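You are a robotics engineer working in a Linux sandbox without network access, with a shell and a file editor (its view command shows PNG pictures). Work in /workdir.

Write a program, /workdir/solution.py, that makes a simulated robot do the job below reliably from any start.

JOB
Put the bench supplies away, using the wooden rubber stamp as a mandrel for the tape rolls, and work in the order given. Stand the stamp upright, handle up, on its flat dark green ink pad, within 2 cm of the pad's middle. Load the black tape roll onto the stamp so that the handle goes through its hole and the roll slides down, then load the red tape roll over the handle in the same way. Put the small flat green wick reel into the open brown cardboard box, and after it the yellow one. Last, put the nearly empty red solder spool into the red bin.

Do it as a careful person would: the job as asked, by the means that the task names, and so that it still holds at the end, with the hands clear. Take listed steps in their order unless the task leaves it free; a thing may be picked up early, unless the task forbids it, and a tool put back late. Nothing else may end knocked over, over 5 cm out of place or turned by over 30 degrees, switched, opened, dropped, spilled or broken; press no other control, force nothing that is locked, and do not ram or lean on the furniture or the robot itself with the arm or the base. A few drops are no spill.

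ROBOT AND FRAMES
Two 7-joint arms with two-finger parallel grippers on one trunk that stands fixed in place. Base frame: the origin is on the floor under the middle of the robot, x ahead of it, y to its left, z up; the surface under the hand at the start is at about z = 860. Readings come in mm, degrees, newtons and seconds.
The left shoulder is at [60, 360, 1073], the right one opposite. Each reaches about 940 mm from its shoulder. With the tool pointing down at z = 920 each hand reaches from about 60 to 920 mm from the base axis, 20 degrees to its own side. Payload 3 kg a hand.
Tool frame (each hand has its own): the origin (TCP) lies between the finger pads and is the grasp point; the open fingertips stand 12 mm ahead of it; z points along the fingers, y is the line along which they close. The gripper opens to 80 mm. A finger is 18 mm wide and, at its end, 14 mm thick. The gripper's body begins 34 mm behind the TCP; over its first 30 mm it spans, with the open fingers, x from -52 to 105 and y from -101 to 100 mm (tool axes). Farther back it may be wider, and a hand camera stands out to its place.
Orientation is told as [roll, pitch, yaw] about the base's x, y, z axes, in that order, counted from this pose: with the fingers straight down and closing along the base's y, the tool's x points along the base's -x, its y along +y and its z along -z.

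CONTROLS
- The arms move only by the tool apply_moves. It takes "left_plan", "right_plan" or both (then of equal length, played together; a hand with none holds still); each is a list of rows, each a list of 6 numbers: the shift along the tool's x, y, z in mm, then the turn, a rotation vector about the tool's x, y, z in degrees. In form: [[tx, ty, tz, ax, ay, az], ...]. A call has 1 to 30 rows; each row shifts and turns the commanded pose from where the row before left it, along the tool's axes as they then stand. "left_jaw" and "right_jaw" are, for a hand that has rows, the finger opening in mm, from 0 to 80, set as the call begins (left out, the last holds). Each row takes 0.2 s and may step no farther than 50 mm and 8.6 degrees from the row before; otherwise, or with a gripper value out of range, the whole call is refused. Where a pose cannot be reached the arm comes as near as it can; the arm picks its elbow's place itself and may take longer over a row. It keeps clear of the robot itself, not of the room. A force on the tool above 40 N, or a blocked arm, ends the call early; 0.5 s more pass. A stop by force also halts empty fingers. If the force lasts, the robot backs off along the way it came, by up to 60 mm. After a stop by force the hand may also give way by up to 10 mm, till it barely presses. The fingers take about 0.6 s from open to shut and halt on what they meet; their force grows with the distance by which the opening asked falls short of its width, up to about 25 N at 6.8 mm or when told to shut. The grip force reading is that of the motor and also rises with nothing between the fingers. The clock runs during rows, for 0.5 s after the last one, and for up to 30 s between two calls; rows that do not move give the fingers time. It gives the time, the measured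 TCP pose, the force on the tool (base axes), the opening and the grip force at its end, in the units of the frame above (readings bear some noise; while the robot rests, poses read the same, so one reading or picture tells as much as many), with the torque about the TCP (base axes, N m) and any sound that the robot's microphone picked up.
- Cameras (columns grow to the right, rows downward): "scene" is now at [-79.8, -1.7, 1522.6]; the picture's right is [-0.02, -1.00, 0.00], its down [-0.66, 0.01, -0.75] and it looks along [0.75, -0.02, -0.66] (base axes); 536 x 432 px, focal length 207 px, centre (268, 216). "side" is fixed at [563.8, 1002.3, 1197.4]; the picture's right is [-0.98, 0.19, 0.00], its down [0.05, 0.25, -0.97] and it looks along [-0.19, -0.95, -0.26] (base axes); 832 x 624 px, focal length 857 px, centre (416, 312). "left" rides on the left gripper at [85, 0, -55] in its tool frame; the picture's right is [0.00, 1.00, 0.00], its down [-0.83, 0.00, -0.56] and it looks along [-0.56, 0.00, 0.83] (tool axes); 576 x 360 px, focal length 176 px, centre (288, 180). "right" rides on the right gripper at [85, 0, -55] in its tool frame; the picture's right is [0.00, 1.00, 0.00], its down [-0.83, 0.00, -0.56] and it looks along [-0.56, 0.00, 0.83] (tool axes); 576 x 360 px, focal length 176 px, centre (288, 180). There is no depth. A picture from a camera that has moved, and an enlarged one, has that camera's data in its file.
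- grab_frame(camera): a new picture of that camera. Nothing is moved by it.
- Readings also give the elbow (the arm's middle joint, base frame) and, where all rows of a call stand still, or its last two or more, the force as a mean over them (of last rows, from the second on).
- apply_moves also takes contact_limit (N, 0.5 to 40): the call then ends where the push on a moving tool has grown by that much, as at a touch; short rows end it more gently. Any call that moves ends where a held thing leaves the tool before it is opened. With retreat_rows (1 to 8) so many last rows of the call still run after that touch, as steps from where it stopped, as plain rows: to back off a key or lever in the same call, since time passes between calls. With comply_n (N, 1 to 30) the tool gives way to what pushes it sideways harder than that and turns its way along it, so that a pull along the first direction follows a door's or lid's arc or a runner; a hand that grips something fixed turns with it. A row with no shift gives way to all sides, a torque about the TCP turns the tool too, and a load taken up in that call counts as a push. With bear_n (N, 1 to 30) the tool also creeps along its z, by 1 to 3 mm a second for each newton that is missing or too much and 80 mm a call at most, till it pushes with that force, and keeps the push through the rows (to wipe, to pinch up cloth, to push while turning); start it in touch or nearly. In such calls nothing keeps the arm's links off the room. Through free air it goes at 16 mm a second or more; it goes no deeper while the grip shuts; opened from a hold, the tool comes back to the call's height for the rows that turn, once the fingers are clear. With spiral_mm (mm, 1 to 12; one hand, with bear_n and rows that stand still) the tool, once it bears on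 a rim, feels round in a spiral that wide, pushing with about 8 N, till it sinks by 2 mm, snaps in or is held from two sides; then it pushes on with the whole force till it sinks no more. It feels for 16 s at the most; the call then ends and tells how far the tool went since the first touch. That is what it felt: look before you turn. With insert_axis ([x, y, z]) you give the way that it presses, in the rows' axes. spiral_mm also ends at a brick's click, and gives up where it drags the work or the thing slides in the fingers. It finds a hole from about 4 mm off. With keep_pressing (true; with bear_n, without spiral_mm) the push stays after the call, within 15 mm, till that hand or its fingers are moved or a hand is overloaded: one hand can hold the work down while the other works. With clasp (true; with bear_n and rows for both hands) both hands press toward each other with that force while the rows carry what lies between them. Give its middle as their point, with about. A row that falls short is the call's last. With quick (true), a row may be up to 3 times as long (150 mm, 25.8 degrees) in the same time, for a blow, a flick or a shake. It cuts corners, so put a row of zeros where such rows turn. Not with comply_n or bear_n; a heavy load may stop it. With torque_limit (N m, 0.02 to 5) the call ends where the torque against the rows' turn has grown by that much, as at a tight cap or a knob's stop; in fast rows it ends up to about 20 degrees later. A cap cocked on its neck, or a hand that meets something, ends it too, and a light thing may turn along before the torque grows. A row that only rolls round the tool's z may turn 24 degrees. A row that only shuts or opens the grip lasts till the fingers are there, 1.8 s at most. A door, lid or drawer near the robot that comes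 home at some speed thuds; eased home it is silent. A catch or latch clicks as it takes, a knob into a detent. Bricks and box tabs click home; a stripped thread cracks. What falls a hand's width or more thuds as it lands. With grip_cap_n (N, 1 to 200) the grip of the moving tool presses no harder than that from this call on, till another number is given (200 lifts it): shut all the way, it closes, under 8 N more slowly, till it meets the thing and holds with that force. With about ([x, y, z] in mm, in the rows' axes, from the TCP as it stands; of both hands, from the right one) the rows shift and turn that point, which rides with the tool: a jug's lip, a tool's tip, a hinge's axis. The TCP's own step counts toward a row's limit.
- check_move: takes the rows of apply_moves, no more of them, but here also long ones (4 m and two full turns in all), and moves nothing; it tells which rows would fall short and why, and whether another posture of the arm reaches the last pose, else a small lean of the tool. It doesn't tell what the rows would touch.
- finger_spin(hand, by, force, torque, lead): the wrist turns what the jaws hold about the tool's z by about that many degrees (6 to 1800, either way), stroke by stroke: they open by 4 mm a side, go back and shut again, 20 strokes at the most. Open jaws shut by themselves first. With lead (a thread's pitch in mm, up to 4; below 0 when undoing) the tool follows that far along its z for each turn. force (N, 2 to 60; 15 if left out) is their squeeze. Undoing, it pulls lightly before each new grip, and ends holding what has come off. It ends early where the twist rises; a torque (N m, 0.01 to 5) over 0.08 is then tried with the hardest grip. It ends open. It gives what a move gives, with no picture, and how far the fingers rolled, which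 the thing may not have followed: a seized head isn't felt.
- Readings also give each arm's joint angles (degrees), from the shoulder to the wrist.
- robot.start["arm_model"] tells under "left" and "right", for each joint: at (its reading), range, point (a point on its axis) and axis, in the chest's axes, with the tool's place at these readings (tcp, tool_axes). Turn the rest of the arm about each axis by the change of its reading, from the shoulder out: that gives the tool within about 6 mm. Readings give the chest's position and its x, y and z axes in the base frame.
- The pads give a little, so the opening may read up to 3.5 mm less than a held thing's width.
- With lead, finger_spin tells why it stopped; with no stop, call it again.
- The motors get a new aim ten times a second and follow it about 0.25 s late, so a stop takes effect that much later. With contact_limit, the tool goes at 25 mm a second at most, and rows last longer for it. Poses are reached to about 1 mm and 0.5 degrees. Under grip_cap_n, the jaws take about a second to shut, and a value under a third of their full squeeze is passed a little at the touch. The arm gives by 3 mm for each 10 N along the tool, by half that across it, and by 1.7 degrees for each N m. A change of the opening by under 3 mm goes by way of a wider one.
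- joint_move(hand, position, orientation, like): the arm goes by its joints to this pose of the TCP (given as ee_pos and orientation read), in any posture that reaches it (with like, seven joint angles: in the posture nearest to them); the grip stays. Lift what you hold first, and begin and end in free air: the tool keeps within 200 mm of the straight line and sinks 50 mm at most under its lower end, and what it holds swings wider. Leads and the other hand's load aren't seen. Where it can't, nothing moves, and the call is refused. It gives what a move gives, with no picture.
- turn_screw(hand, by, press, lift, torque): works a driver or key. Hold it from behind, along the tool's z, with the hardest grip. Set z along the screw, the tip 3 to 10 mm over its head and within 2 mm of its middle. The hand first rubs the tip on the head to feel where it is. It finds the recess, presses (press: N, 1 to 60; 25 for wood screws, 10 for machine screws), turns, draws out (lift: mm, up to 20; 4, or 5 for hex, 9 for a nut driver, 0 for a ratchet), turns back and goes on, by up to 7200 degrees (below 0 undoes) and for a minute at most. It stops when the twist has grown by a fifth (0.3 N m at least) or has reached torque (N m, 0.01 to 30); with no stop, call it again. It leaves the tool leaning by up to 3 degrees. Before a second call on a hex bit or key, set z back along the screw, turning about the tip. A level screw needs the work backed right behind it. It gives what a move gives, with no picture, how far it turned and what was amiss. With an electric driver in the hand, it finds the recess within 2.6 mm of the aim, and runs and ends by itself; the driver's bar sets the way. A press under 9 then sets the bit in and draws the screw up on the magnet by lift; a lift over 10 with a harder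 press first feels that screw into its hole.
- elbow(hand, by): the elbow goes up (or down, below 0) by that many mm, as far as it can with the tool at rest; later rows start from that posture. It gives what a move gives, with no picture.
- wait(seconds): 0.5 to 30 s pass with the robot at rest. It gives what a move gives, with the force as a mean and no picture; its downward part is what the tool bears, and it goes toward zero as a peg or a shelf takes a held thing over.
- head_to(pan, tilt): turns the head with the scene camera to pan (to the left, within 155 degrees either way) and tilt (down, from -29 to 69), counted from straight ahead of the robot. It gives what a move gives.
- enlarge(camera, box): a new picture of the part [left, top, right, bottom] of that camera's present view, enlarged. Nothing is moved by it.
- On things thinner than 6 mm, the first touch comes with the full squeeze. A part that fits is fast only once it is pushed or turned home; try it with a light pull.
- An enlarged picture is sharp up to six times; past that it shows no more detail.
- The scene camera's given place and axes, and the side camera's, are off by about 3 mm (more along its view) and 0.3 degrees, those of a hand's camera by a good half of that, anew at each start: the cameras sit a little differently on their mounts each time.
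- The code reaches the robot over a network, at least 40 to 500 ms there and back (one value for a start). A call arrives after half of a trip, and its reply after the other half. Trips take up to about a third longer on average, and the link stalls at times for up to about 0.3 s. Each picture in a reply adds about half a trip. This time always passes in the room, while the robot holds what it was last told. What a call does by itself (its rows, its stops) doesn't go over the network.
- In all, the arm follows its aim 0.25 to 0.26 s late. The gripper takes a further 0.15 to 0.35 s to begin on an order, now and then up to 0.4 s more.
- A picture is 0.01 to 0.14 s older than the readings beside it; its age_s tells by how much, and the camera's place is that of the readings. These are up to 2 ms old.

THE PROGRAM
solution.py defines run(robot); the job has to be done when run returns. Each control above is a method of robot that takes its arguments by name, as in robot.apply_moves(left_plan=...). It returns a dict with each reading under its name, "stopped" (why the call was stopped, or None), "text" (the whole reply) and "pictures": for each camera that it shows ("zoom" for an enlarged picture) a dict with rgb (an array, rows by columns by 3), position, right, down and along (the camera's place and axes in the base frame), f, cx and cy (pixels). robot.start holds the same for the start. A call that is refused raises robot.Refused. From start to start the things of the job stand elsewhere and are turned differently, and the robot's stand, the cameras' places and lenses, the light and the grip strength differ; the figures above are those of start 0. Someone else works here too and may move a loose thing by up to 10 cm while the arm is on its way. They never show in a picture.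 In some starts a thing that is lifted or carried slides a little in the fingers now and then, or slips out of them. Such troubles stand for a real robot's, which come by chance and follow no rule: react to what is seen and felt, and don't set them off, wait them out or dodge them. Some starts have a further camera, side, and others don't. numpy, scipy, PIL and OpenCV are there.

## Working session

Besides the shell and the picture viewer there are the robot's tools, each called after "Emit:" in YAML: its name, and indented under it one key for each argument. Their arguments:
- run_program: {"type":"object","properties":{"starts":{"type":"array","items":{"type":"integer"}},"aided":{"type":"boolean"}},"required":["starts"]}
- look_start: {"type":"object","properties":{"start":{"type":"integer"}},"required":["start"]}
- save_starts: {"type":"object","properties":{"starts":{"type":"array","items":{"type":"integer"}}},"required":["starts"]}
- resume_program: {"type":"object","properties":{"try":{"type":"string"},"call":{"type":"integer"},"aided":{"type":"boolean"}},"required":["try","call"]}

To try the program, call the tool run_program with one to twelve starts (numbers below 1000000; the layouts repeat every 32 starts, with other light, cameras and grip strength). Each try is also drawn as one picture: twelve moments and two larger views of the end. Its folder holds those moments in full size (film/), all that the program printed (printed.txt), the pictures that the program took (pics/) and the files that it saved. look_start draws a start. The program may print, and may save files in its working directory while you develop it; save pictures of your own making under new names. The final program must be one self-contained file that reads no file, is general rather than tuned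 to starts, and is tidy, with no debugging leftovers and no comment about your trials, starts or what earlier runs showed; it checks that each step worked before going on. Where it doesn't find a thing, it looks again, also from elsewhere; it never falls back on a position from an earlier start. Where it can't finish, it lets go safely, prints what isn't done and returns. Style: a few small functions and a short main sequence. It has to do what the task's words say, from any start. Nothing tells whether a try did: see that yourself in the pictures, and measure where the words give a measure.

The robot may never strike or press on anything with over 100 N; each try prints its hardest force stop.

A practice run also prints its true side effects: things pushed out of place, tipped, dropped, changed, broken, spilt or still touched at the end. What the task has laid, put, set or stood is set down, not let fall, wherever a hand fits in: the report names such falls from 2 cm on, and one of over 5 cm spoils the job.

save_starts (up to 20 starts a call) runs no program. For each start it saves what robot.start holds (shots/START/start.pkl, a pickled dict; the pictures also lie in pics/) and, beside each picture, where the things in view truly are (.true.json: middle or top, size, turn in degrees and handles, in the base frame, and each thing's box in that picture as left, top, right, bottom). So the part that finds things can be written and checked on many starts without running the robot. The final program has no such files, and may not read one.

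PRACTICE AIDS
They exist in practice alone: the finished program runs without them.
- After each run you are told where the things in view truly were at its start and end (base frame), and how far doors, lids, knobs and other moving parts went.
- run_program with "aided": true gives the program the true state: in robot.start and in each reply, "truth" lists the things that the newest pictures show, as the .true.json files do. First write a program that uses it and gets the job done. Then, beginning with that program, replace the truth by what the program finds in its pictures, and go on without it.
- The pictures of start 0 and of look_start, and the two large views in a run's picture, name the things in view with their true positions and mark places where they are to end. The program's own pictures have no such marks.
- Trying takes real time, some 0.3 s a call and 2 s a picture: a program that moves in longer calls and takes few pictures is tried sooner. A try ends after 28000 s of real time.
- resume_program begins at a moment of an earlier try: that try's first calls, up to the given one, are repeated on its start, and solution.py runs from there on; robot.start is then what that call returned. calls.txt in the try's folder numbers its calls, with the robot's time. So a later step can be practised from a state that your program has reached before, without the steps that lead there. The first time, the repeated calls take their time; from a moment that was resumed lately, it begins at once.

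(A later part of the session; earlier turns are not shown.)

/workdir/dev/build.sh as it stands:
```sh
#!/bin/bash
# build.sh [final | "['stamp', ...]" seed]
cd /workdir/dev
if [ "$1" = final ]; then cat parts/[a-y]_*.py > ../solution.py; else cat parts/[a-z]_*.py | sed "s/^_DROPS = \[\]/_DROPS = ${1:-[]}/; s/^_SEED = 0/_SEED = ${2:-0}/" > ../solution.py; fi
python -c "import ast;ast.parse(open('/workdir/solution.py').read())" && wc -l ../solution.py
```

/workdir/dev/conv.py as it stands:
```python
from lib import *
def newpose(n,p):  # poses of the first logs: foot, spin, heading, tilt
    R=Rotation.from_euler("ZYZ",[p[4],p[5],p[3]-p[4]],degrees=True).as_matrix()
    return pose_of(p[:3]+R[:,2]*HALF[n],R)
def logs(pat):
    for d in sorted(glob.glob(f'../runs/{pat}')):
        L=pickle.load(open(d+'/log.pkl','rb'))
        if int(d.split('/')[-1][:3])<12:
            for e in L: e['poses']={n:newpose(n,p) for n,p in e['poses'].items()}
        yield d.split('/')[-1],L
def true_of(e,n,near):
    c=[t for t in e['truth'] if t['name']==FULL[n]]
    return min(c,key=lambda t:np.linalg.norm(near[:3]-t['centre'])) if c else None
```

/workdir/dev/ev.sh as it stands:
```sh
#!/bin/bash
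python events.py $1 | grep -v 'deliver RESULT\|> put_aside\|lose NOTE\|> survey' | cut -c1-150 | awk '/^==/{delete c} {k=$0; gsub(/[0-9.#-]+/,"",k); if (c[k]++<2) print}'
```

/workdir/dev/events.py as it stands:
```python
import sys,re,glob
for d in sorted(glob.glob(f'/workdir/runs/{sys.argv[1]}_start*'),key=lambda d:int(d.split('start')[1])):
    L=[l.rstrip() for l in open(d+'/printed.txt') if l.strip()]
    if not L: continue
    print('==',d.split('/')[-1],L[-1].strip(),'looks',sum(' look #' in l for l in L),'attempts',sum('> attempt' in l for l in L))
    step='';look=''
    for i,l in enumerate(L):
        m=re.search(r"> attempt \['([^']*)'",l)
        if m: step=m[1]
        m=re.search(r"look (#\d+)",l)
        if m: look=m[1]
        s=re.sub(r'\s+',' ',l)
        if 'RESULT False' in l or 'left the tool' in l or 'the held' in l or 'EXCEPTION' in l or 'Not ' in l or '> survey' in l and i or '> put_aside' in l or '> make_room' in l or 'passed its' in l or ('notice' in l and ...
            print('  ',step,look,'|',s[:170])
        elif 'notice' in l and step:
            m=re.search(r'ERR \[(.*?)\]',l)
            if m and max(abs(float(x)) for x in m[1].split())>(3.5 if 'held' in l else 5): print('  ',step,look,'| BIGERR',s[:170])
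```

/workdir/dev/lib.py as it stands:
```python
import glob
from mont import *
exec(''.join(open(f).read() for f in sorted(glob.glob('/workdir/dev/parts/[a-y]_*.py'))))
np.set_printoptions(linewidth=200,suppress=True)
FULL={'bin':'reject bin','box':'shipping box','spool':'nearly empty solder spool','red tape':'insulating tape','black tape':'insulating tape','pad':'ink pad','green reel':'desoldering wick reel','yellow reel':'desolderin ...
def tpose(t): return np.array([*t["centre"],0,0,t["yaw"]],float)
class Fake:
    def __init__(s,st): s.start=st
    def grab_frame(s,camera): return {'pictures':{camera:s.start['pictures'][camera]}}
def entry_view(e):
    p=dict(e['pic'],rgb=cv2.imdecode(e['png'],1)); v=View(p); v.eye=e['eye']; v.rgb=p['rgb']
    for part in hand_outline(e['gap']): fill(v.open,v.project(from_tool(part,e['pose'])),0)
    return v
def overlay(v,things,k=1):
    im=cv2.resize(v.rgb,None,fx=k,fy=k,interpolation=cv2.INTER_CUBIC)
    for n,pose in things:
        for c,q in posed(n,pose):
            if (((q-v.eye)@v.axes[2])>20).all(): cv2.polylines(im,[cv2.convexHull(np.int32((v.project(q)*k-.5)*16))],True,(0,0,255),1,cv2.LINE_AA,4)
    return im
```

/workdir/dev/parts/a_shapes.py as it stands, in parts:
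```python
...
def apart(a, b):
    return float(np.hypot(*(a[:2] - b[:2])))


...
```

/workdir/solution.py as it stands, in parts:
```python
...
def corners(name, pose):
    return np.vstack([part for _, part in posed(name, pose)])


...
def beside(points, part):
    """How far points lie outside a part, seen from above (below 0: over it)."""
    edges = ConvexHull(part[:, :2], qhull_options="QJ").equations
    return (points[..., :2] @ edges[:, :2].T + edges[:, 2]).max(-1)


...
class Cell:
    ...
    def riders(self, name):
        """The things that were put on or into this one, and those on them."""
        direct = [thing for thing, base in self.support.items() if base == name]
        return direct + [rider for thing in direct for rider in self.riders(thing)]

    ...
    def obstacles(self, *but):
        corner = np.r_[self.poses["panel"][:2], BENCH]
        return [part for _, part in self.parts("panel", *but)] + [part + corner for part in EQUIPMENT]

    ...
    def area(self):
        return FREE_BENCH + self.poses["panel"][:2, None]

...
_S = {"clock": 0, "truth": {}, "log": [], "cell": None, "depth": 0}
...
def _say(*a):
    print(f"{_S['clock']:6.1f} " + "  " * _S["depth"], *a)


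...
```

Emit:
run_program:
  starts: [64,66,67,69,70,72,73,83,84,85]
  aided: true

```text
start 64: the program ran to its end; ended at 226 s after 138 calls; force stops 0; side effects: none; picture: runs/021_start64/film.png
truly, at the start (base frame, mm): rubber stamp middle [493.0, 160.0, 890.0], turned 42.0 degrees; ink pad middle [664.0, 125.0, 865.0], turned -131.0 degrees; insulating tape middle [463.0, 448.0, 869.0], turned -30.0 degrees; insulating tape middle [663.0, 340.0, 869.0], turned 86.0 degrees; desoldering wick reel middle [613.0, -29.0, 864.0], turned -27.0 degrees; shipping box middle [490.0, -91.0, 880.0], turned 67.0 degrees; desoldering wick reel middle [538.0, 70.0, 864.0], turned -177.0 degrees; nearly empty solder spool middle [522.0, -288.0, 881.0], turned 32.0 degrees; reject bin middle [636.0, -392.0, 877.0], turned 173.0 degrees; hold-down bar middle [808.0, 241.0, 944.0], slid to -0.1 (shut 0.0, open 14.0); belt switch middle [775.0, -295.0, 924.0], turned to 50.0 degrees (shut 0.0, open 100.0); stopper switch middle [775.0, -350.0, 924.0], turned to 0.0 degrees (shut 0.0, open 90.0); solar panel middle [872.0, 243.0, 918.0], turned -90.0 degrees; soldering pallet middle [872.0, 243.0, 914.0], turned -90.0 degrees; clamp switch middle [775.0, -405.0, 924.0], turned to 0.0 degrees (shut 0.0, open 90.0)
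truly, at the end (base frame, mm): rubber stamp middle [667.0, 126.0, 900.0], turned 61.0 degrees; ink pad middle [664.0, 125.0, 865.0], turned -131.0 degrees; insulating tape middle [666.0, 125.0, 893.0], turned -31.0 degrees; insulating tape middle [668.0, 124.0, 912.0], turned 87.0 degrees; desoldering wick reel middle [488.0, -91.0, 868.0], turned -22.0 degrees; shipping box middle [490.0, -91.0, 880.0], turned 67.0 degrees; desoldering wick reel middle [490.0, -91.0, 877.0], turned 164.0 degrees; nearly empty solder spool middle [637.0, -394.0, 885.0], turned 84.0 degrees; reject bin middle [636.0, -392.0, 877.0], turned 173.0 degrees; main switch middle [775.0, -515.0, 923.0], turned to 90.0 degrees (shut 0.0, open 90.0); emergency stop button middle [775.0, -580.0, 939.0], slid to 0.0 (shut 0.0, open 8.0); reset button middle [775.0, -460.0, 917.0], slid to -0.0 (shut 0.0, open 4.0); clamp switch middle [775.0, -405.0, 924.0], turned to 0.0 degrees (shut 0.0, open 90.0); stopper switch middle [775.0, -350.0, 924.0], turned to 0.0 degrees (shut 0.0, open 90.0)
truly, parts that move: hold-down bar slides from 0 (shut) to 14 (open) mm: -0.1 at the start, -0.1 to -0.1 on the way, -0.1 at the end; belt switch turns from 0 (shut) to 100 (open) degrees: 50 at the start, 50 to 50 on the way, 50 at the end; stopper switch turns from 0 (shut) to 90 (open) degrees: 0 at the start, 0 to 0 on the way, 0 at the end; clamp switch turns from 0 (shut) to 90 (open) degrees: 0 at the start, 0 to 0 on the way, 0 at the end; reset button slides from 0 (shut) to 4 (open) mm: -0 at the start, -0 to -0 on the way, -0 at the end; main switch turns from 0 (shut) to 90 (open) degrees: 90 at the start, 90 to 90 on the way, 90 at the end; emergency stop button slides from 0 (shut) to 8 (open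) mm: 0 at the start, 0 to 0 on the way, 0 at the end; dross drawer slides from 0 (shut) to 42 (open) mm: 0 at the start, 0 to 0 on the way, 0 at the end

start 66: the program ran to its end; ended at 267 s after 150 calls; force stops 0; side effects: none; picture: runs/021_start66/film.png
truly, at the start (base frame, mm): rubber stamp middle [505.0, 164.0, 890.0], turned 43.0 degrees; ink pad middle [632.0, 59.0, 865.0], turned 13.0 degrees; insulating tape middle [620.0, 162.0, 869.0], turned -9.0 degrees; insulating tape middle [498.0, 411.0, 869.0], turned 48.0 degrees; desoldering wick reel middle [644.0, -37.0, 864.0], turned 5.0 degrees; shipping box middle [455.0, -309.0, 880.0], turned -9.0 degrees; desoldering wick reel middle [498.0, -96.0, 864.0], turned 74.0 degrees; nearly empty solder spool middle [478.0, -202.0, 881.0], turned 76.0 degrees; reject bin middle [525.0, -506.0, 877.0], turned 157.0 degrees; hold-down bar middle [758.0, 191.0, 944.0], slid to -0.1 (shut 0.0, open 14.0); solar panel middle [822.0, 193.0, 918.0], turned -90.0 degrees; soldering pallet middle [822.0, 193.0, 914.0], turned -90.0 degrees; belt switch middle [725.0, -345.0, 924.0], turned to 50.0 degrees (shut 0.0, open 100.0); stopper switch middle [725.0, -400.0, 924.0], turned to 0.0 degrees (shut 0.0, open 90.0); clamp switch middle [725.0, -455.0, 924.0], turned to 0.0 degrees (shut 0.0, open 90.0); reset button middle [725.0, -510.0, 917.0], slid to -0.0 (shut 0.0, open 4.0)
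truly, at the end (base frame, mm): rubber stamp middle [631.0, 60.0, 900.0], turned 48.0 degrees; ink pad middle [632.0, 59.0, 865.0], turned 13.0 degrees; insulating tape middle [630.0, 59.0, 893.0], turned -18.0 degrees; insulating tape middle [632.0, 61.0, 912.0], turned 38.0 degrees; desoldering wick reel middle [455.0, -310.0, 868.0], turned 36.0 degrees; shipping box middle [455.0, -309.0, 880.0], turned -9.0 degrees; desoldering wick reel middle [454.0, -309.0, 877.0], turned 74.0 degrees; nearly empty solder spool middle [524.0, -506.0, 885.0], turned 90.0 degrees; reject bin middle [525.0, -506.0, 877.0], turned 157.0 degrees; clamp switch middle [725.0, -455.0, 924.0], turned to 0.0 degrees (shut 0.0, open 90.0); reset button middle [725.0, -510.0, 917.0], slid to -0.0 (shut 0.0, open 4.0); stopper switch middle [725.0, -400.0, 924.0], turned to 0.0 degrees (shut 0.0, open 90.0); main switch middle [725.0, -565.0, 923.0], turned to 90.0 degrees (shut 0.0, open 90.0); emergency stop button middle [725.0, -630.0, 939.0], slid to 0.0 (shut 0.0, open 8.0); belt switch middle [725.0, -345.0, 924.0], turned to 50.0 degrees (shut 0.0, open 100.0)
truly, parts that move: hold-down bar slides from 0 (shut) to 14 (open) mm: -0.1 at the start, -0.1 to -0.1 on the way, -0.1 at the end; belt switch turns from 0 (shut) to 100 (open) degrees: 50 at the start, 50 to 50 on the way, 50 at the end; stopper switch turns from 0 (shut) to 90 (open) degrees: 0 at the start, 0 to 0 on the way, 0 at the end; clamp switch turns from 0 (shut) to 90 (open) degrees: 0 at the start, 0 to 0 on the way, 0 at the end; reset button slides from 0 (shut) to 4 (open) mm: -0 at the start, -0 to -0 on the way, -0 at the end; main switch turns from 0 (shut) to 90 (open) degrees: 90 at the start, 90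 to 90 on the way, 90 at the end; test button slides from 0 (shut) to 4 (open) mm: -0 at the start, -0 to -0 on the way, -0 at the end; emergency stop button slides from 0 (shut) to 8 (open) mm: 0 at the start, 0 to 0 on the way, 0 at the end

start 67: the program ran to its end; ended at 240 s after 137 calls; force stops 0; side effects: none; picture: runs/021_start67/film.png
truly, at the start (base frame, mm): rubber stamp middle [689.0, -34.0, 890.0], turned -21.0 degrees; ink pad middle [656.0, 188.0, 865.0], turned -113.0 degrees; insulating tape middle [608.0, 398.0, 869.0], turned -115.0 degrees; insulating tape middle [479.0, 241.0, 869.0], turned -22.0 degrees; desoldering wick reel middle [663.0, 72.0, 864.0], turned -41.0 degrees; shipping box middle [650.0, -250.0, 880.0], turned -2.0 degrees; desoldering wick reel middle [613.0, -39.0, 864.0], turned 124.0 degrees; nearly empty solder spool middle [534.0, -335.0, 881.0], turned 115.0 degrees; reject bin middle [559.0, -462.0, 877.0], turned 9.0 degrees; hold-down bar middle [808.0, 241.0, 944.0], slid to -0.1 (shut 0.0, open 14.0); solar panel middle [872.0, 243.0, 918.0], turned -90.0 degrees; soldering pallet middle [872.0, 243.0, 914.0], turned -90.0 degrees; belt switch middle [775.0, -295.0, 924.0], turned to 50.0 degrees (shut 0.0, open 100.0); stopper switch middle [775.0, -350.0, 924.0], turned to 0.0 degrees (shut 0.0, open 90.0); clamp switch middle [775.0, -405.0, 924.0], turned to 0.0 degrees (shut 0.0, open 90.0); reset button middle [775.0, -460.0, 917.0], slid to -0.0 (shut 0.0, open 4.0)
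truly, at the end (base frame, mm): rubber stamp middle [655.0, 188.0, 900.0], turned -22.0 degrees; ink pad middle [656.0, 188.0, 865.0], turned -113.0 degrees; insulating tape middle [654.0, 188.0, 893.0], turned -112.0 degrees; insulating tape middle [656.0, 188.0, 912.0], turned -22.0 degrees; desoldering wick reel middle [651.0, -251.0, 868.0], turned 23.0 degrees; shipping box middle [650.0, -250.0, 880.0], turned -2.0 degrees; desoldering wick reel middle [651.0, -250.0, 877.0], turned 124.0 degrees; nearly empty solder spool middle [558.0, -464.0, 885.0], turned 96.0 degrees; reject bin middle [559.0, -462.0, 877.0], turned 9.0 degrees; main switch middle [775.0, -515.0, 923.0], turned to 90.0 degrees (shut 0.0, open 90.0); emergency stop button middle [775.0, -580.0, 939.0], slid to 0.0 (shut 0.0, open 8.0); reset button middle [775.0, -460.0, 917.0], slid to -0.0 (shut 0.0, open 4.0); clamp switch middle [775.0, -405.0, 924.0], turned to 0.0 degrees (shut 0.0, open 90.0); stopper switch middle [775.0, -350.0, 924.0], turned to 0.0 degrees (shut 0.0, open 90.0)
truly, parts that move: hold-down bar slides from 0 (shut) to 14 (open) mm: -0.1 at the start, -0.1 to -0.1 on the way, -0.1 at the end; belt switch turns from 0 (shut) to 100 (open) degrees: 50 at the start, 50 to 50 on the way, 50 at the end; stopper switch turns from 0 (shut) to 90 (open) degrees: 0 at the start, 0 to 0 on the way, 0 at the end; clamp switch turns from 0 (shut) to 90 (open) degrees: 0 at the start, 0 to 0 on the way, 0 at the end; reset button slides from 0 (shut) to 4 (open) mm: -0 at the start, -0 to -0 on the way, -0 at the end; main switch turns from 0 (shut) to 90 (open) degrees: 90 at the start, 90 to 90 on the way, 90 at the end; emergency stop button slides from 0 (shut) to 8 (open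) mm: 0 at the start, 0 to 0 on the way, 0 at the end; dross drawer slides from 0 (shut) to 42 (open) mm: 0 at the start, 0 to 0 on the way, 0 at the end

start 69: the program ran to its end; ended at 270 s after 174 calls; force stops 0; side effects: none; picture: runs/021_start69/film.png
truly, at the start (base frame, mm): rubber stamp middle [580.0, 276.0, 890.0], turned 149.0 degrees; ink pad middle [666.0, 85.0, 865.0], turned -14.0 degrees; insulating tape middle [723.0, 275.0, 869.0], turned -12.0 degrees; insulating tape middle [608.0, 362.0, 869.0], turned -83.0 degrees; desoldering wick reel middle [721.0, -5.0, 864.0], turned -179.0 degrees; shipping box middle [591.0, -170.0, 880.0], turned 115.0 degrees; desoldering wick reel middle [605.0, -3.0, 864.0], turned -34.0 degrees; nearly empty solder spool middle [509.0, -321.0, 881.0], turned 16.0 degrees; reject bin middle [664.0, -482.0, 877.0], turned -163.0 degrees; hold-down bar middle [858.0, 191.0, 944.0], slid to -0.1 (shut 0.0, open 14.0); belt switch middle [825.0, -345.0, 924.0], turned to 50.0 degrees (shut 0.0, open 100.0)
truly, at the end (base frame, mm): rubber stamp middle [665.0, 84.0, 900.0], turned 132.0 degrees; ink pad middle [666.0, 85.0, 865.0], turned -14.0 degrees; insulating tape middle [663.0, 84.0, 893.0], turned 14.0 degrees; insulating tape middle [666.0, 84.0, 912.0], turned -84.0 degrees; desoldering wick reel middle [591.0, -171.0, 868.0], turned -167.0 degrees; shipping box middle [591.0, -170.0, 880.0], turned 115.0 degrees; desoldering wick reel middle [591.0, -171.0, 877.0], turned -56.0 degrees; nearly empty solder spool middle [664.0, -482.0, 885.0], turned -36.0 degrees; reject bin middle [664.0, -482.0, 877.0], turned -163.0 degrees
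truly, parts that move: hold-down bar slides from 0 (shut) to 14 (open) mm: -0.1 at the start, -0.1 to -0.1 on the way, -0.1 at the end; belt switch turns from 0 (shut) to 100 (open) degrees: 50 at the start, 50 to 50 on the way, 50 at the end; stopper switch turns from 0 (shut) to 90 (open) degrees: 0 at the start, 0 to 0 on the way, 0 at the end; clamp switch turns from 0 (shut) to 90 (open) degrees: 0 at the start, 0 to 0 on the way, 0 at the end; reset button slides from 0 (shut) to 4 (open) mm: -0 at the start, -0 to -0 on the way, -0 at the end; main switch turns from 0 (shut) to 90 (open) degrees: 90 at the start, 90 to 90 on the way, 90 at the end; stopper rod slides from 0 (shut) to 28 (open) mm: -0 at the start, -0 to -0 on the way, -0 at the end; spares cupboard door turns from 0 (shut) to 110 (open) degrees: 0 at the start, 0 to 0 on the way, 0 at the end

start 70: the program ran to its end; ended at 208 s after 132 calls; force stops 0; side effects: none; picture: runs/021_start70/film.png
truly, at the start (base frame, mm): rubber stamp middle [724.0, -57.0, 890.0], turned -138.0 degrees; ink pad middle [666.0, 103.0, 865.0], turned 92.0 degrees; insulating tape middle [511.0, 308.0, 869.0], turned -161.0 degrees; insulating tape middle [692.0, 324.0, 869.0], turned -106.0 degrees; desoldering wick reel middle [657.0, -6.0, 864.0], turned -110.0 degrees; shipping box middle [719.0, -260.0, 880.0], turned -177.0 degrees; desoldering wick reel middle [551.0, 18.0, 864.0], turned 58.0 degrees; nearly empty solder spool middle [580.0, -147.0, 881.0], turned 157.0 degrees; reject bin middle [569.0, -413.0, 877.0], turned 116.0 degrees; hold-down bar middle [858.0, 191.0, 944.0], slid to -0.1 (shut 0.0, open 14.0); belt switch middle [825.0, -345.0, 924.0],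 turned to 50.0 degrees (shut 0.0, open 100.0); stopper switch middle [825.0, -400.0, 924.0], turned to 0.0 degrees (shut 0.0, open 90.0); clamp switch middle [825.0, -455.0, 924.0], turned to 0.0 degrees (shut 0.0, open 90.0); solar panel middle [922.0, 193.0, 918.0], turned -90.0 degrees; soldering pallet middle [922.0, 193.0, 914.0], turned -90.0 degrees; reset button middle [825.0, -510.0, 917.0], slid to -0.0 (shut 0.0, open 4.0)
truly, at the end (base frame, mm): rubber stamp middle [665.0, 103.0, 900.0], turned -137.0 degrees; ink pad middle [666.0, 103.0, 865.0], turned 92.0 degrees; insulating tape middle [664.0, 104.0, 893.0], turned -162.0 degrees; insulating tape middle [665.0, 104.0, 912.0], turned -106.0 degrees; desoldering wick reel middle [720.0, -262.0, 868.0], turned -36.0 degrees; shipping box middle [719.0, -260.0, 880.0], turned -177.0 degrees; desoldering wick reel middle [719.0, -260.0, 877.0], turned 53.0 degrees; nearly empty solder spool middle [569.0, -413.0, 885.0], turned 125.0 degrees; reject bin middle [569.0, -413.0, 877.0], turned 116.0 degrees
truly, parts that move: hold-down bar slides from 0 (shut) to 14 (open) mm: -0.1 at the start, -0.1 to -0.1 on the way, -0.1 at the end; belt switch turns from 0 (shut) to 100 (open) degrees: 50 at the start, 50 to 50 on the way, 50 at the end; stopper switch turns from 0 (shut) to 90 (open) degrees: 0 at the start, 0 to 0 on the way, 0 at the end; clamp switch turns from 0 (shut) to 90 (open) degrees: 0 at the start, 0 to 0 on the way, 0 at the end; reset button slides from 0 (shut) to 4 (open) mm: -0 at the start, -0 to -0 on the way, -0 at the end; main switch turns from 0 (shut) to 90 (open) degrees: 90 at the start, 90 to 90 on the way, 90 at the end; dross drawer slides from 0 (shut) to 42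 (open) mm: 0 at the start, 0 to 0 on the way, 0 at the end; spares cupboard door turns from 0 (shut) to 110 (open) degrees: 0 at the start, 0 to 0 on the way, 0 at the end

start 72: the program ran to its end; ended at 230 s after 155 calls; force stops 0; side effects: none; picture: runs/021_start72/film.png
truly, at the start (base frame, mm): rubber stamp middle [713.0, 86.0, 890.0], turned 14.0 degrees; ink pad middle [513.0, 175.0, 865.0], turned 21.0 degrees; insulating tape middle [655.0, 421.0, 869.0], turned -26.0 degrees; insulating tape middle [525.0, 468.0, 869.0], turned 23.0 degrees; desoldering wick reel middle [666.0, -17.0, 864.0], turned 137.0 degrees; shipping box middle [735.0, -141.0, 880.0], turned 18.0 degrees; desoldering wick reel middle [622.0, 200.0, 864.0], turned 117.0 degrees; nearly empty solder spool middle [565.0, 48.0, 881.0], turned -35.0 degrees; reject bin middle [620.0, -380.0, 877.0], turned 34.0 degrees; belt switch middle [825.0, -295.0, 924.0], turned to 50.0 degrees (shut 0.0, open 100.0); stopper switch middle [825.0, -350.0, 924.0], turned to 0.0 degrees (shut 0.0, open 90.0); clamp switch middle [825.0, -405.0, 924.0], turned to 0.0 degrees (shut 0.0, open 90.0); reset button middle [825.0, -460.0, 917.0], slid to -0.0 (shut 0.0, open 4.0); main switch middle [825.0, -515.0, 923.0], turned to 90.0 degrees (shut 0.0, open 90.0)
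truly, at the end (base frame, mm): rubber stamp middle [514.0, 176.0, 900.0], turned -14.0 degrees; ink pad middle [513.0, 175.0, 865.0], turned 21.0 degrees; insulating tape middle [512.0, 178.0, 893.0], turned -26.0 degrees; insulating tape middle [515.0, 175.0, 912.0], turned 24.0 degrees; desoldering wick reel middle [734.0, -142.0, 868.0], turned -119.0 degrees; shipping box middle [735.0, -141.0, 880.0], turned 18.0 degrees; desoldering wick reel middle [735.0, -140.0, 877.0], turned 147.0 degrees; nearly empty solder spool middle [618.0, -380.0, 885.0], turned -23.0 degrees; reject bin middle [620.0, -380.0, 877.0], turned 34.0 degrees
truly, parts that move: belt switch turns from 0 (shut) to 100 (open) degrees: 50 at the start, 50 to 50 on the way, 50 at the end; stopper switch turns from 0 (shut) to 90 (open) degrees: 0 at the start, 0 to 0 on the way, 0 at the end; clamp switch turns from 0 (shut) to 90 (open) degrees: 0 at the start, 0 to 0 on the way, 0 at the end; reset button slides from 0 (shut) to 4 (open) mm: -0 at the start, -0 to -0 on the way, -0 at the end; main switch turns from 0 (shut) to 90 (open) degrees: 90 at the start, 90 to 90 on the way, 90 at the end; emergency stop button slides from 0 (shut) to 8 (open) mm: 0 at the start, 0 to 0 on the way, 0 at the end; hold-down bar slides from 0 (shut) to 14 (open) mm: -0.1 at the start, -0.1 to -0.1 on the way, -0.1 at the end; dross drawer slides from 0 (shut) to 42 (open) mm: 0 at the start, 0 to 0 on the way, 0 at the end

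start 73: the program ran to its end; ended at 205 s after 142 calls; force stops 0; side effects: none; picture: runs/021_start73/film.png
truly, at the start (base frame, mm): rubber stamp middle [545.0, 81.0, 890.0], turned -131.0 degrees; ink pad middle [554.0, 262.0, 865.0], turned -20.0 degrees; insulating tape middle [698.0, 245.0, 869.0], turned 35.0 degrees; insulating tape middle [697.0, 106.0, 869.0], turned -113.0 degrees; desoldering wick reel middle [461.0, 46.0, 864.0], turned 76.0 degrees; shipping box middle [675.0, -91.0, 880.0], turned -116.0 degrees; desoldering wick reel middle [607.0, 21.0, 864.0], turned -171.0 degrees; nearly empty solder spool middle [492.0, -319.0, 881.0], turned 7.0 degrees; reject bin middle [603.0, -427.0, 877.0], turned 161.0 degrees; belt switch middle [775.0, -345.0, 924.0], turned to 50.0 degrees (shut 0.0, open 100.0); stopper switch middle [775.0, -400.0, 924.0], turned to 0.0 degrees (shut 0.0, open 90.0); clamp switch middle [775.0, -455.0, 924.0], turned to 0.0 degrees (shut 0.0, open 90.0); reset button middle [775.0, -510.0, 917.0], slid to -0.0 (shut 0.0, open 4.0); main switch middle [775.0, -565.0, 923.0], turned to 90.0 degrees (shut 0.0, open 90.0); hold-down bar middle [808.0, 191.0, 944.0], slid to -0.1 (shut 0.0, open 14.0); emergency stop button middle [775.0, -630.0, 939.0], slid to 0.0 (shut 0.0, open 8.0)
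truly, at the end (base frame, mm): rubber stamp middle [554.0, 262.0, 900.0], turned -131.0 degrees; ink pad middle [554.0, 262.0, 865.0], turned -20.0 degrees; insulating tape middle [553.0, 262.0, 893.0], turned 34.0 degrees; insulating tape middle [556.0, 260.0, 912.0], turned -109.0 degrees; desoldering wick reel middle [676.0, -90.0, 868.0], turned 78.0 degrees; shipping box middle [675.0, -91.0, 880.0], turned -116.0 degrees; desoldering wick reel middle [677.0, -91.0, 877.0], turned -171.0 degrees; nearly empty solder spool middle [605.0, -428.0, 885.0], turned 54.0 degrees; reject bin middle [603.0, -427.0, 877.0], turned 161.0 degrees; clamp switch middle [775.0, -455.0, 924.0], turned to 0.0 degrees (shut 0.0, open 90.0); reset button middle [775.0, -510.0, 917.0], slid to -0.0 (shut 0.0, open 4.0); stopper switch middle [775.0, -400.0, 924.0], turned to 0.0 degrees (shut 0.0, open 90.0); main switch middle [775.0, -565.0, 923.0], turned to 90.0 degrees (shut 0.0, open 90.0); emergency stop button middle [775.0, -630.0, 939.0], slid to 0.0 (shut 0.0, open 8.0); belt switch middle [775.0, -345.0, 924.0], turned to 50.0 degrees (shut 0.0, open 100.0)
truly, parts that move: belt switch turns from 0 (shut) to 100 (open) degrees: 50 at the start, 50 to 50 on the way, 50 at the end; stopper switch turns from 0 (shut) to 90 (open) degrees: 0 at the start, 0 to 0 on the way, 0 at the end; clamp switch turns from 0 (shut) to 90 (open) degrees: 0 at the start, 0 to 0 on the way, 0 at the end; reset button slides from 0 (shut) to 4 (open) mm: -0 at the start, -0 to -0 on the way, -0 at the end; main switch turns from 0 (shut) to 90 (open) degrees: 90 at the start, 90 to 90 on the way, 90 at the end; hold-down bar slides from 0 (shut) to 14 (open) mm: -0.1 at the start,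 -0.1 to -0.1 on the way, -0.1 at the end; emergency stop button slides from 0 (shut) to 8 (open) mm: 0 at the start, 0 to 0 on the way, 0 at the end; test button slides from 0 (shut) to 4 (open) mm: -0 at the start, -0 to -0 on the way, -0 at the end

start 83: the program ran to its end; ended at 234 s after 146 calls; force stops 0; side effects: none; picture: runs/021_start83/film.png
truly, at the start (base frame, mm): rubber stamp middle [629.0, 43.0, 890.0], turned -128.0 degrees; ink pad middle [689.0, 168.0, 865.0], turned 62.0 degrees; insulating tape middle [472.0, 299.0, 869.0], turned 54.0 degrees; insulating tape middle [632.0, 340.0, 869.0], turned 12.0 degrees; desoldering wick reel middle [660.0, -110.0, 864.0], turned -109.0 degrees; shipping box middle [545.0, -178.0, 880.0], turned -5.0 degrees; desoldering wick reel middle [459.0, 148.0, 864.0], turned -137.0 degrees; nearly empty solder spool middle [584.0, -272.0, 881.0], turned -90.0 degrees; reject bin middle [630.0, -435.0, 877.0], turned 109.0 degrees; hold-down bar middle [808.0, 191.0, 944.0], slid to -0.1 (shut 0.0, open 14.0); belt switch middle [775.0, -345.0, 924.0], turned to 50.0 degrees (shut 0.0, open 100.0); solar panel middle [872.0, 193.0, 918.0], turned -90.0 degrees; stopper switch middle [775.0, -400.0, 924.0], turned to 0.0 degrees (shut 0.0, open 90.0); soldering pallet middle [872.0, 193.0, 914.0], turned -90.0 degrees; clamp switch middle [775.0, -455.0, 924.0], turned to 0.0 degrees (shut 0.0, open 90.0); reset button middle [775.0, -510.0, 917.0], slid to -0.0 (shut 0.0, open 4.0)
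truly, at the end (base frame, mm): rubber stamp middle [690.0, 167.0, 900.0], turned 83.0 degrees; ink pad middle [689.0, 168.0, 865.0], turned 62.0 degrees; insulating tape middle [691.0, 168.0, 893.0], turned 49.0 degrees; insulating tape middle [689.0, 167.0, 912.0], turned 9.0 degrees; desoldering wick reel middle [544.0, -179.0, 868.0], turned -45.0 degrees; shipping box middle [545.0, -178.0, 880.0], turned -5.0 degrees; desoldering wick reel middle [544.0, -178.0, 877.0], turned -132.0 degrees; nearly empty solder spool middle [631.0, -434.0, 885.0], turned -127.0 degrees; reject bin middle [630.0, -435.0, 877.0], turned 109.0 degrees; clamp switch middle [775.0, -455.0, 924.0], turned to 0.0 degrees (shut 0.0, open 90.0); reset button middle [775.0, -510.0, 917.0], slid to -0.0 (shut 0.0, open 4.0); stopper switch middle [775.0, -400.0, 924.0], turned to 0.0 degrees (shut 0.0, open 90.0); main switch middle [775.0, -565.0, 923.0], turned to 90.0 degrees (shut 0.0, open 90.0); emergency stop button middle [775.0, -630.0, 939.0], slid to 0.0 (shut 0.0, open 8.0); belt switch middle [775.0, -345.0, 924.0], turned to 50.0 degrees (shut 0.0, open 100.0)
truly, parts that move: hold-down bar slides from 0 (shut) to 14 (open) mm: -0.1 at the start, -0.1 to -0.1 on the way, -0.1 at the end; belt switch turns from 0 (shut) to 100 (open) degrees: 50 at the start, 50 to 50 on the way, 50 at the end; stopper switch turns from 0 (shut) to 90 (open) degrees: 0 at the start, 0 to 0 on the way, 0 at the end; clamp switch turns from 0 (shut) to 90 (open) degrees: 0 at the start, 0 to 0 on the way, 0 at the end; reset button slides from 0 (shut) to 4 (open) mm: -0 at the start, -0 to -0 on the way, -0 at the end; main switch turns from 0 (shut) to 90 (open) degrees: 90 at the start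, 90 to 90 on the way, 90 at the end; emergency stop button slides from 0 (shut) to 8 (open) mm: 0 at the start, 0 to 0 on the way, 0 at the end; dross drawer slides from 0 (shut) to 42 (open) mm: 0 at the start, 0 to 0 on the way, 0 at the end

start 84: the program ran to its end; ended at 243 s after 162 calls; force stops 0; side effects: none; picture: runs/021_start84/film.png
truly, at the start (base frame, mm): rubber stamp middle [475.0, -101.0, 890.0], turned -96.0 degrees; ink pad middle [698.0, -69.0, 865.0], turned -122.0 degrees; insulating tape middle [683.0, 288.0, 869.0], turned 178.0 degrees; insulating tape middle [598.0, 396.0, 869.0], turned -177.0 degrees; desoldering wick reel middle [567.0, -232.0, 864.0], turned -164.0 degrees; shipping box middle [684.0, -196.0, 880.0], turned 27.0 degrees; desoldering wick reel middle [463.0, 87.0, 864.0], turned -59.0 degrees; nearly empty solder spool middle [480.0, -391.0, 881.0], turned -61.0 degrees; reject bin middle [545.0, -548.0, 877.0], turned -39.0 degrees; belt switch middle [775.0, -345.0, 924.0], turned to 50.0 degrees (shut 0.0, open 100.0); stopper switch middle [775.0, -400.0, 924.0], turned to 0.0 degrees (shut 0.0, open 90.0); clamp switch middle [775.0, -455.0, 924.0], turned to 0.0 degrees (shut 0.0, open 90.0); reset button middle [775.0, -510.0, 917.0], slid to -0.0 (shut 0.0, open 4.0)
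truly, at the end (base frame, mm): rubber stamp middle [696.0, -70.0, 900.0], turned -96.0 degrees; ink pad middle [698.0, -69.0, 865.0], turned -122.0 degrees; insulating tape middle [695.0, -70.0, 893.0], turned 147.0 degrees; insulating tape middle [695.0, -68.0, 912.0], turned -154.0 degrees; desoldering wick reel middle [683.0, -196.0, 868.0], turned 157.0 degrees; shipping box middle [684.0, -196.0, 880.0], turned 27.0 degrees; desoldering wick reel middle [684.0, -198.0, 877.0], turned -88.0 degrees; nearly empty solder spool middle [544.0, -549.0, 885.0], turned -2.0 degrees; reject bin middle [545.0, -548.0, 877.0], turned -39.0 degrees; clamp switch middle [775.0, -455.0, 924.0], turned to 0.0 degrees (shut 0.0, open 90.0); reset button middle [775.0, -510.0, 917.0], slid to -0.0 (shut 0.0, open 4.0); stopper switch middle [775.0, -400.0, 924.0], turned to 0.0 degrees (shut 0.0, open 90.0); main switch middle [775.0, -565.0, 923.0], turned to 90.0 degrees (shut 0.0, open 90.0); emergency stop button middle [775.0, -630.0, 939.0], slid to 0.0 (shut 0.0, open 8.0); belt switch middle [775.0, -345.0, 924.0], turned to 50.0 degrees (shut 0.0, open 100.0)
truly, parts that move: belt switch turns from 0 (shut) to 100 (open) degrees: 50 at the start, 50 to 50 on the way, 50 at the end; stopper switch turns from 0 (shut) to 90 (open) degrees: 0 at the start, 0 to 0 on the way, 0 at the end; clamp switch turns from 0 (shut) to 90 (open) degrees: 0 at the start, 0 to 0 on the way, 0 at the end; reset button slides from 0 (shut) to 4 (open) mm: -0 at the start, -0 to -0 on the way, -0 at the end; main switch turns from 0 (shut) to 90 (open) degrees: 90 at the start, 90 to 90 on the way, 90 at the end; emergency stop button slides from 0 (shut) to 8 (open) mm: 0 at the start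, 0 to 0 on the way, 0 at the end; hold-down bar slides from 0 (shut) to 14 (open) mm: -0.1 at the start, -0.1 to -0.1 on the way, -0.1 at the end; dross drawer slides from 0 (shut) to 42 (open) mm: 0 at the start, 0 to 0 on the way, 0 at the end

start 85: the program ran to its end; ended at 213 s after 139 calls; force stops 0; side effects: none; picture: runs/021_start85/film.png
truly, at the start (base frame, mm): rubber stamp middle [535.0, -44.0, 890.0], turned 60.0 degrees; ink pad middle [655.0, 25.0, 865.0], turned -61.0 degrees; insulating tape middle [648.0, 359.0, 869.0], turned -151.0 degrees; insulating tape middle [488.0, 270.0, 869.0], turned -97.0 degrees; desoldering wick reel middle [565.0, -269.0, 864.0], turned -81.0 degrees; shipping box middle [687.0, -233.0, 880.0], turned -95.0 degrees; desoldering wick reel middle [458.0, 58.0, 864.0], turned 13.0 degrees; nearly empty solder spool middle [471.0, -344.0, 881.0], turned 86.0 degrees; reject bin middle [611.0, -529.0, 877.0], turned 47.0 degrees; hold-down bar middle [808.0, 141.0, 944.0], slid to -0.1 (shut 0.0, open 14.0); solar panel middle [872.0, 143.0, 918.0], turned -90.0 degrees; soldering pallet middle [872.0, 143.0, 914.0], turned -90.0 degrees; belt switch middle [775.0, -395.0, 924.0], turned to 50.0 degrees (shut 0.0, open 100.0)
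truly, at the end (base frame, mm): rubber stamp middle [655.0, 24.0, 900.0], turned 59.0 degrees; ink pad middle [655.0, 25.0, 865.0], turned -61.0 degrees; insulating tape middle [654.0, 23.0, 893.0], turned -152.0 degrees; insulating tape middle [657.0, 23.0, 912.0], turned -98.0 degrees; desoldering wick reel middle [687.0, -234.0, 868.0], turned -111.0 degrees; shipping box middle [687.0, -233.0, 880.0], turned -95.0 degrees; desoldering wick reel middle [688.0, -234.0, 877.0], turned -9.0 degrees; nearly empty solder spool middle [609.0, -529.0, 885.0], turned 46.0 degrees; reject bin middle [611.0, -529.0, 877.0], turned 47.0 degrees; clamp switch middle [775.0, -505.0, 924.0], turned to 0.0 degrees (shut 0.0, open 90.0); stopper switch middle [775.0, -450.0, 924.0], turned to 0.0 degrees (shut 0.0, open 90.0); belt switch middle [775.0, -395.0, 924.0], turned to 50.0 degrees (shut 0.0, open 100.0); reset button middle [775.0, -560.0, 917.0], slid to -0.0 (shut 0.0, open 4.0); main switch middle [775.0, -615.0, 923.0], turned to 90.0 degrees (shut 0.0, open 90.0)
truly, parts that move: hold-down bar slides from 0 (shut) to 14 (open) mm: -0.1 at the start, -0.1 to -0.1 on the way, -0.1 at the end; belt switch turns from 0 (shut) to 100 (open) degrees: 50 at the start, 50 to 50 on the way, 50 at the end; stopper switch turns from 0 (shut) to 90 (open) degrees: 0 at the start, 0 to 0 on the way, 0 at the end; clamp switch turns from 0 (shut) to 90 (open) degrees: 0 at the start, 0 to 0 on the way, 0 at the end; reset button slides from 0 (shut) to 4 (open) mm: -0 at the start, -0 to -0 on the way, -0 at the end; main switch turns from 0 (shut) to 90 (open) degrees: 90 at the start, 90 to 90 on the way, 90 at the end; dross drawer slides from 0 (shut) to 42 (open) mm: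 0 at the start, 0 to 0 on the way, 0 at the end; spares cupboard door turns from 0 (shut) to 110 (open) degrees: 0 at the start, 0 to 0 on the way, 0 at the end
```

```bash
cd /workdir/dev; ./ev.sh 021
```

```text
== 021_start64 225.6  END cpu 34 looks 42 attempts 6
   spool #36 | BIGERR  195.5 notice (aside) bin ERR [ 6.1 -5.8 0.5] tilt 0/0
== 021_start66 266.8  END cpu 38 looks 39 attempts 6
== 021_start67 240.1  END cpu 33 looks 40 attempts 6
== 021_start69 269.5  END cpu 51 looks 53 attempts 9
   black tape #13 |  63.6 move l [705.9 55.5 962.5 0. 0. -33.6] err [ 3.7 47.3 -1.5 0. 0.2 -3.2] gap 0.0 F [-0.9, -0.9, -1.9] {'step': 30} JOINTS [8.6
   black tape #17 |  83.1 move l [713.5 215.4 962.5 0. 0.3 -1. ] err [ 0. 0.3 -0.2 0. -0.3 -0.1] gap 0.0 F [-0.3, 0.3, -0.8] {'step': 15} STOP stopped
   black tape #21 |  104.4 move l [713.6 81.8 962.5 0. -0.1 -1.6] err [ -1.4 116.7 -0.9 -0.2 0.1 0.2] gap 0.2 F [0.6, 0.3, -0.4] {'step': 30} STOP sto
== 021_start70 208.2  END cpu 42 looks 41 attempts 6
== 021_start72 229.8  END cpu 42 looks 43 attempts 6
== 021_start73 205.2  END cpu 43 looks 43 attempts 6
   red tape #22 | BIGERR  110.7 notice (aside) stamp ERR [ 5.4 -2.7 0.5] tilt 0/0
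== 021_start83 234.2  END cpu 40 looks 40 attempts 6
   green reel #26 | BIGERR  152.6 notice (aside) box ERR [0.3 5.3 0. ] tilt 0/0
== 021_start84 242.9  END cpu 41 looks 47 attempts 7
   black tape #13 |  66.2 move l [ 675.8 -114.6 962.5 0. 0. -115. ] err [-8. 52.8 0.8 -0.3 -0.1 6.3] gap 0.0 F [0.0, -0.4, 0.4] {'step': 30} JOINTS [3
== 021_start85 212.8  END cpu 34 looks 43 attempts 6
```

```bash
cd /workdir/dev; cat > moved.py <<'E'
from conv import *
import sys
for run,L in logs(sys.argv[1]):
    last={}; held=set()
    for i,e in enumerate(L):
        if e['held']: held.add(e['held'])
        for n,p in e['poses'].items():
            if n=='panel' or n in held or n in e['unsure']: continue
            if n in last and apart(p,last[n])>15: print(run,i,n,last[n][:2].round(),'->',p[:2].round(),'clock',e['clock'],'held',e['held'])
            last[n]=p
E
for p in '010_*' '014_*' '017_*' '018_*' '019_*' '021_*'; do python moved.py "$p"; done
```

```text
019_start39 9 stamp [573. -25.] -> [553. 135.] clock 76.3 held None
019_start39 47 yellow reel [ 463. -279.] -> [ 634. -188.] clock 279.0 held None
019_start39 57 spool [ 458. -158.] -> [ 493. -345.] clock 347.6 held None
021_start84 11 black tape [683. 288.] -> [618. 303.] clock 50.1 held None
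021_start85 17 red tape [489. 270.] -> [485. 213.] clock 83.6 held NoneTraceback (most recent call last):
  File "/workdir/dev/moved.py", line 8, in <module>
    if n=='panel' or n in held or n in e['unsure']: continue
                                       ~^^^^^^^^^^
KeyError: 'unsure'
```

```bash
cd /workdir/dev; ./build.sh; cat > exp.py <<'E'


_deliver0 = deliver
_shifted = set()


def deliver(cell, arm, step):
    if step not in _shifted:
        _shifted.add(step)
        base = cell.support.get(step.target, step.target)
        (x0, x1), (y0, y1) = cell.area()
        for _ in range(100):
            a, d = _S["rng"].uniform(0, 2 * np.pi), _S["rng"].uniform(40, 100)
            shift = np.array([d * np.cos(a), d * np.sin(a), 0, 0, 0, 0])
            p = cell.poses[base] + shift
            group = [base] + cell.riders(base)
            if x0 < p[0] < x1 and min(beside(corners(base, p), part).min() for part in cell.obstacles(step.thing, *group)) > 10:
                break
        for n in group:
            cell.poses[n] = cell.poses[n] + shift
        _say("NOTE belief shifted", group, shift[:2].round())
    return _deliver0(cell, arm, step)
E
cat exp.py >> ../solution.py
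```

```text
1088 ../solution.py
```

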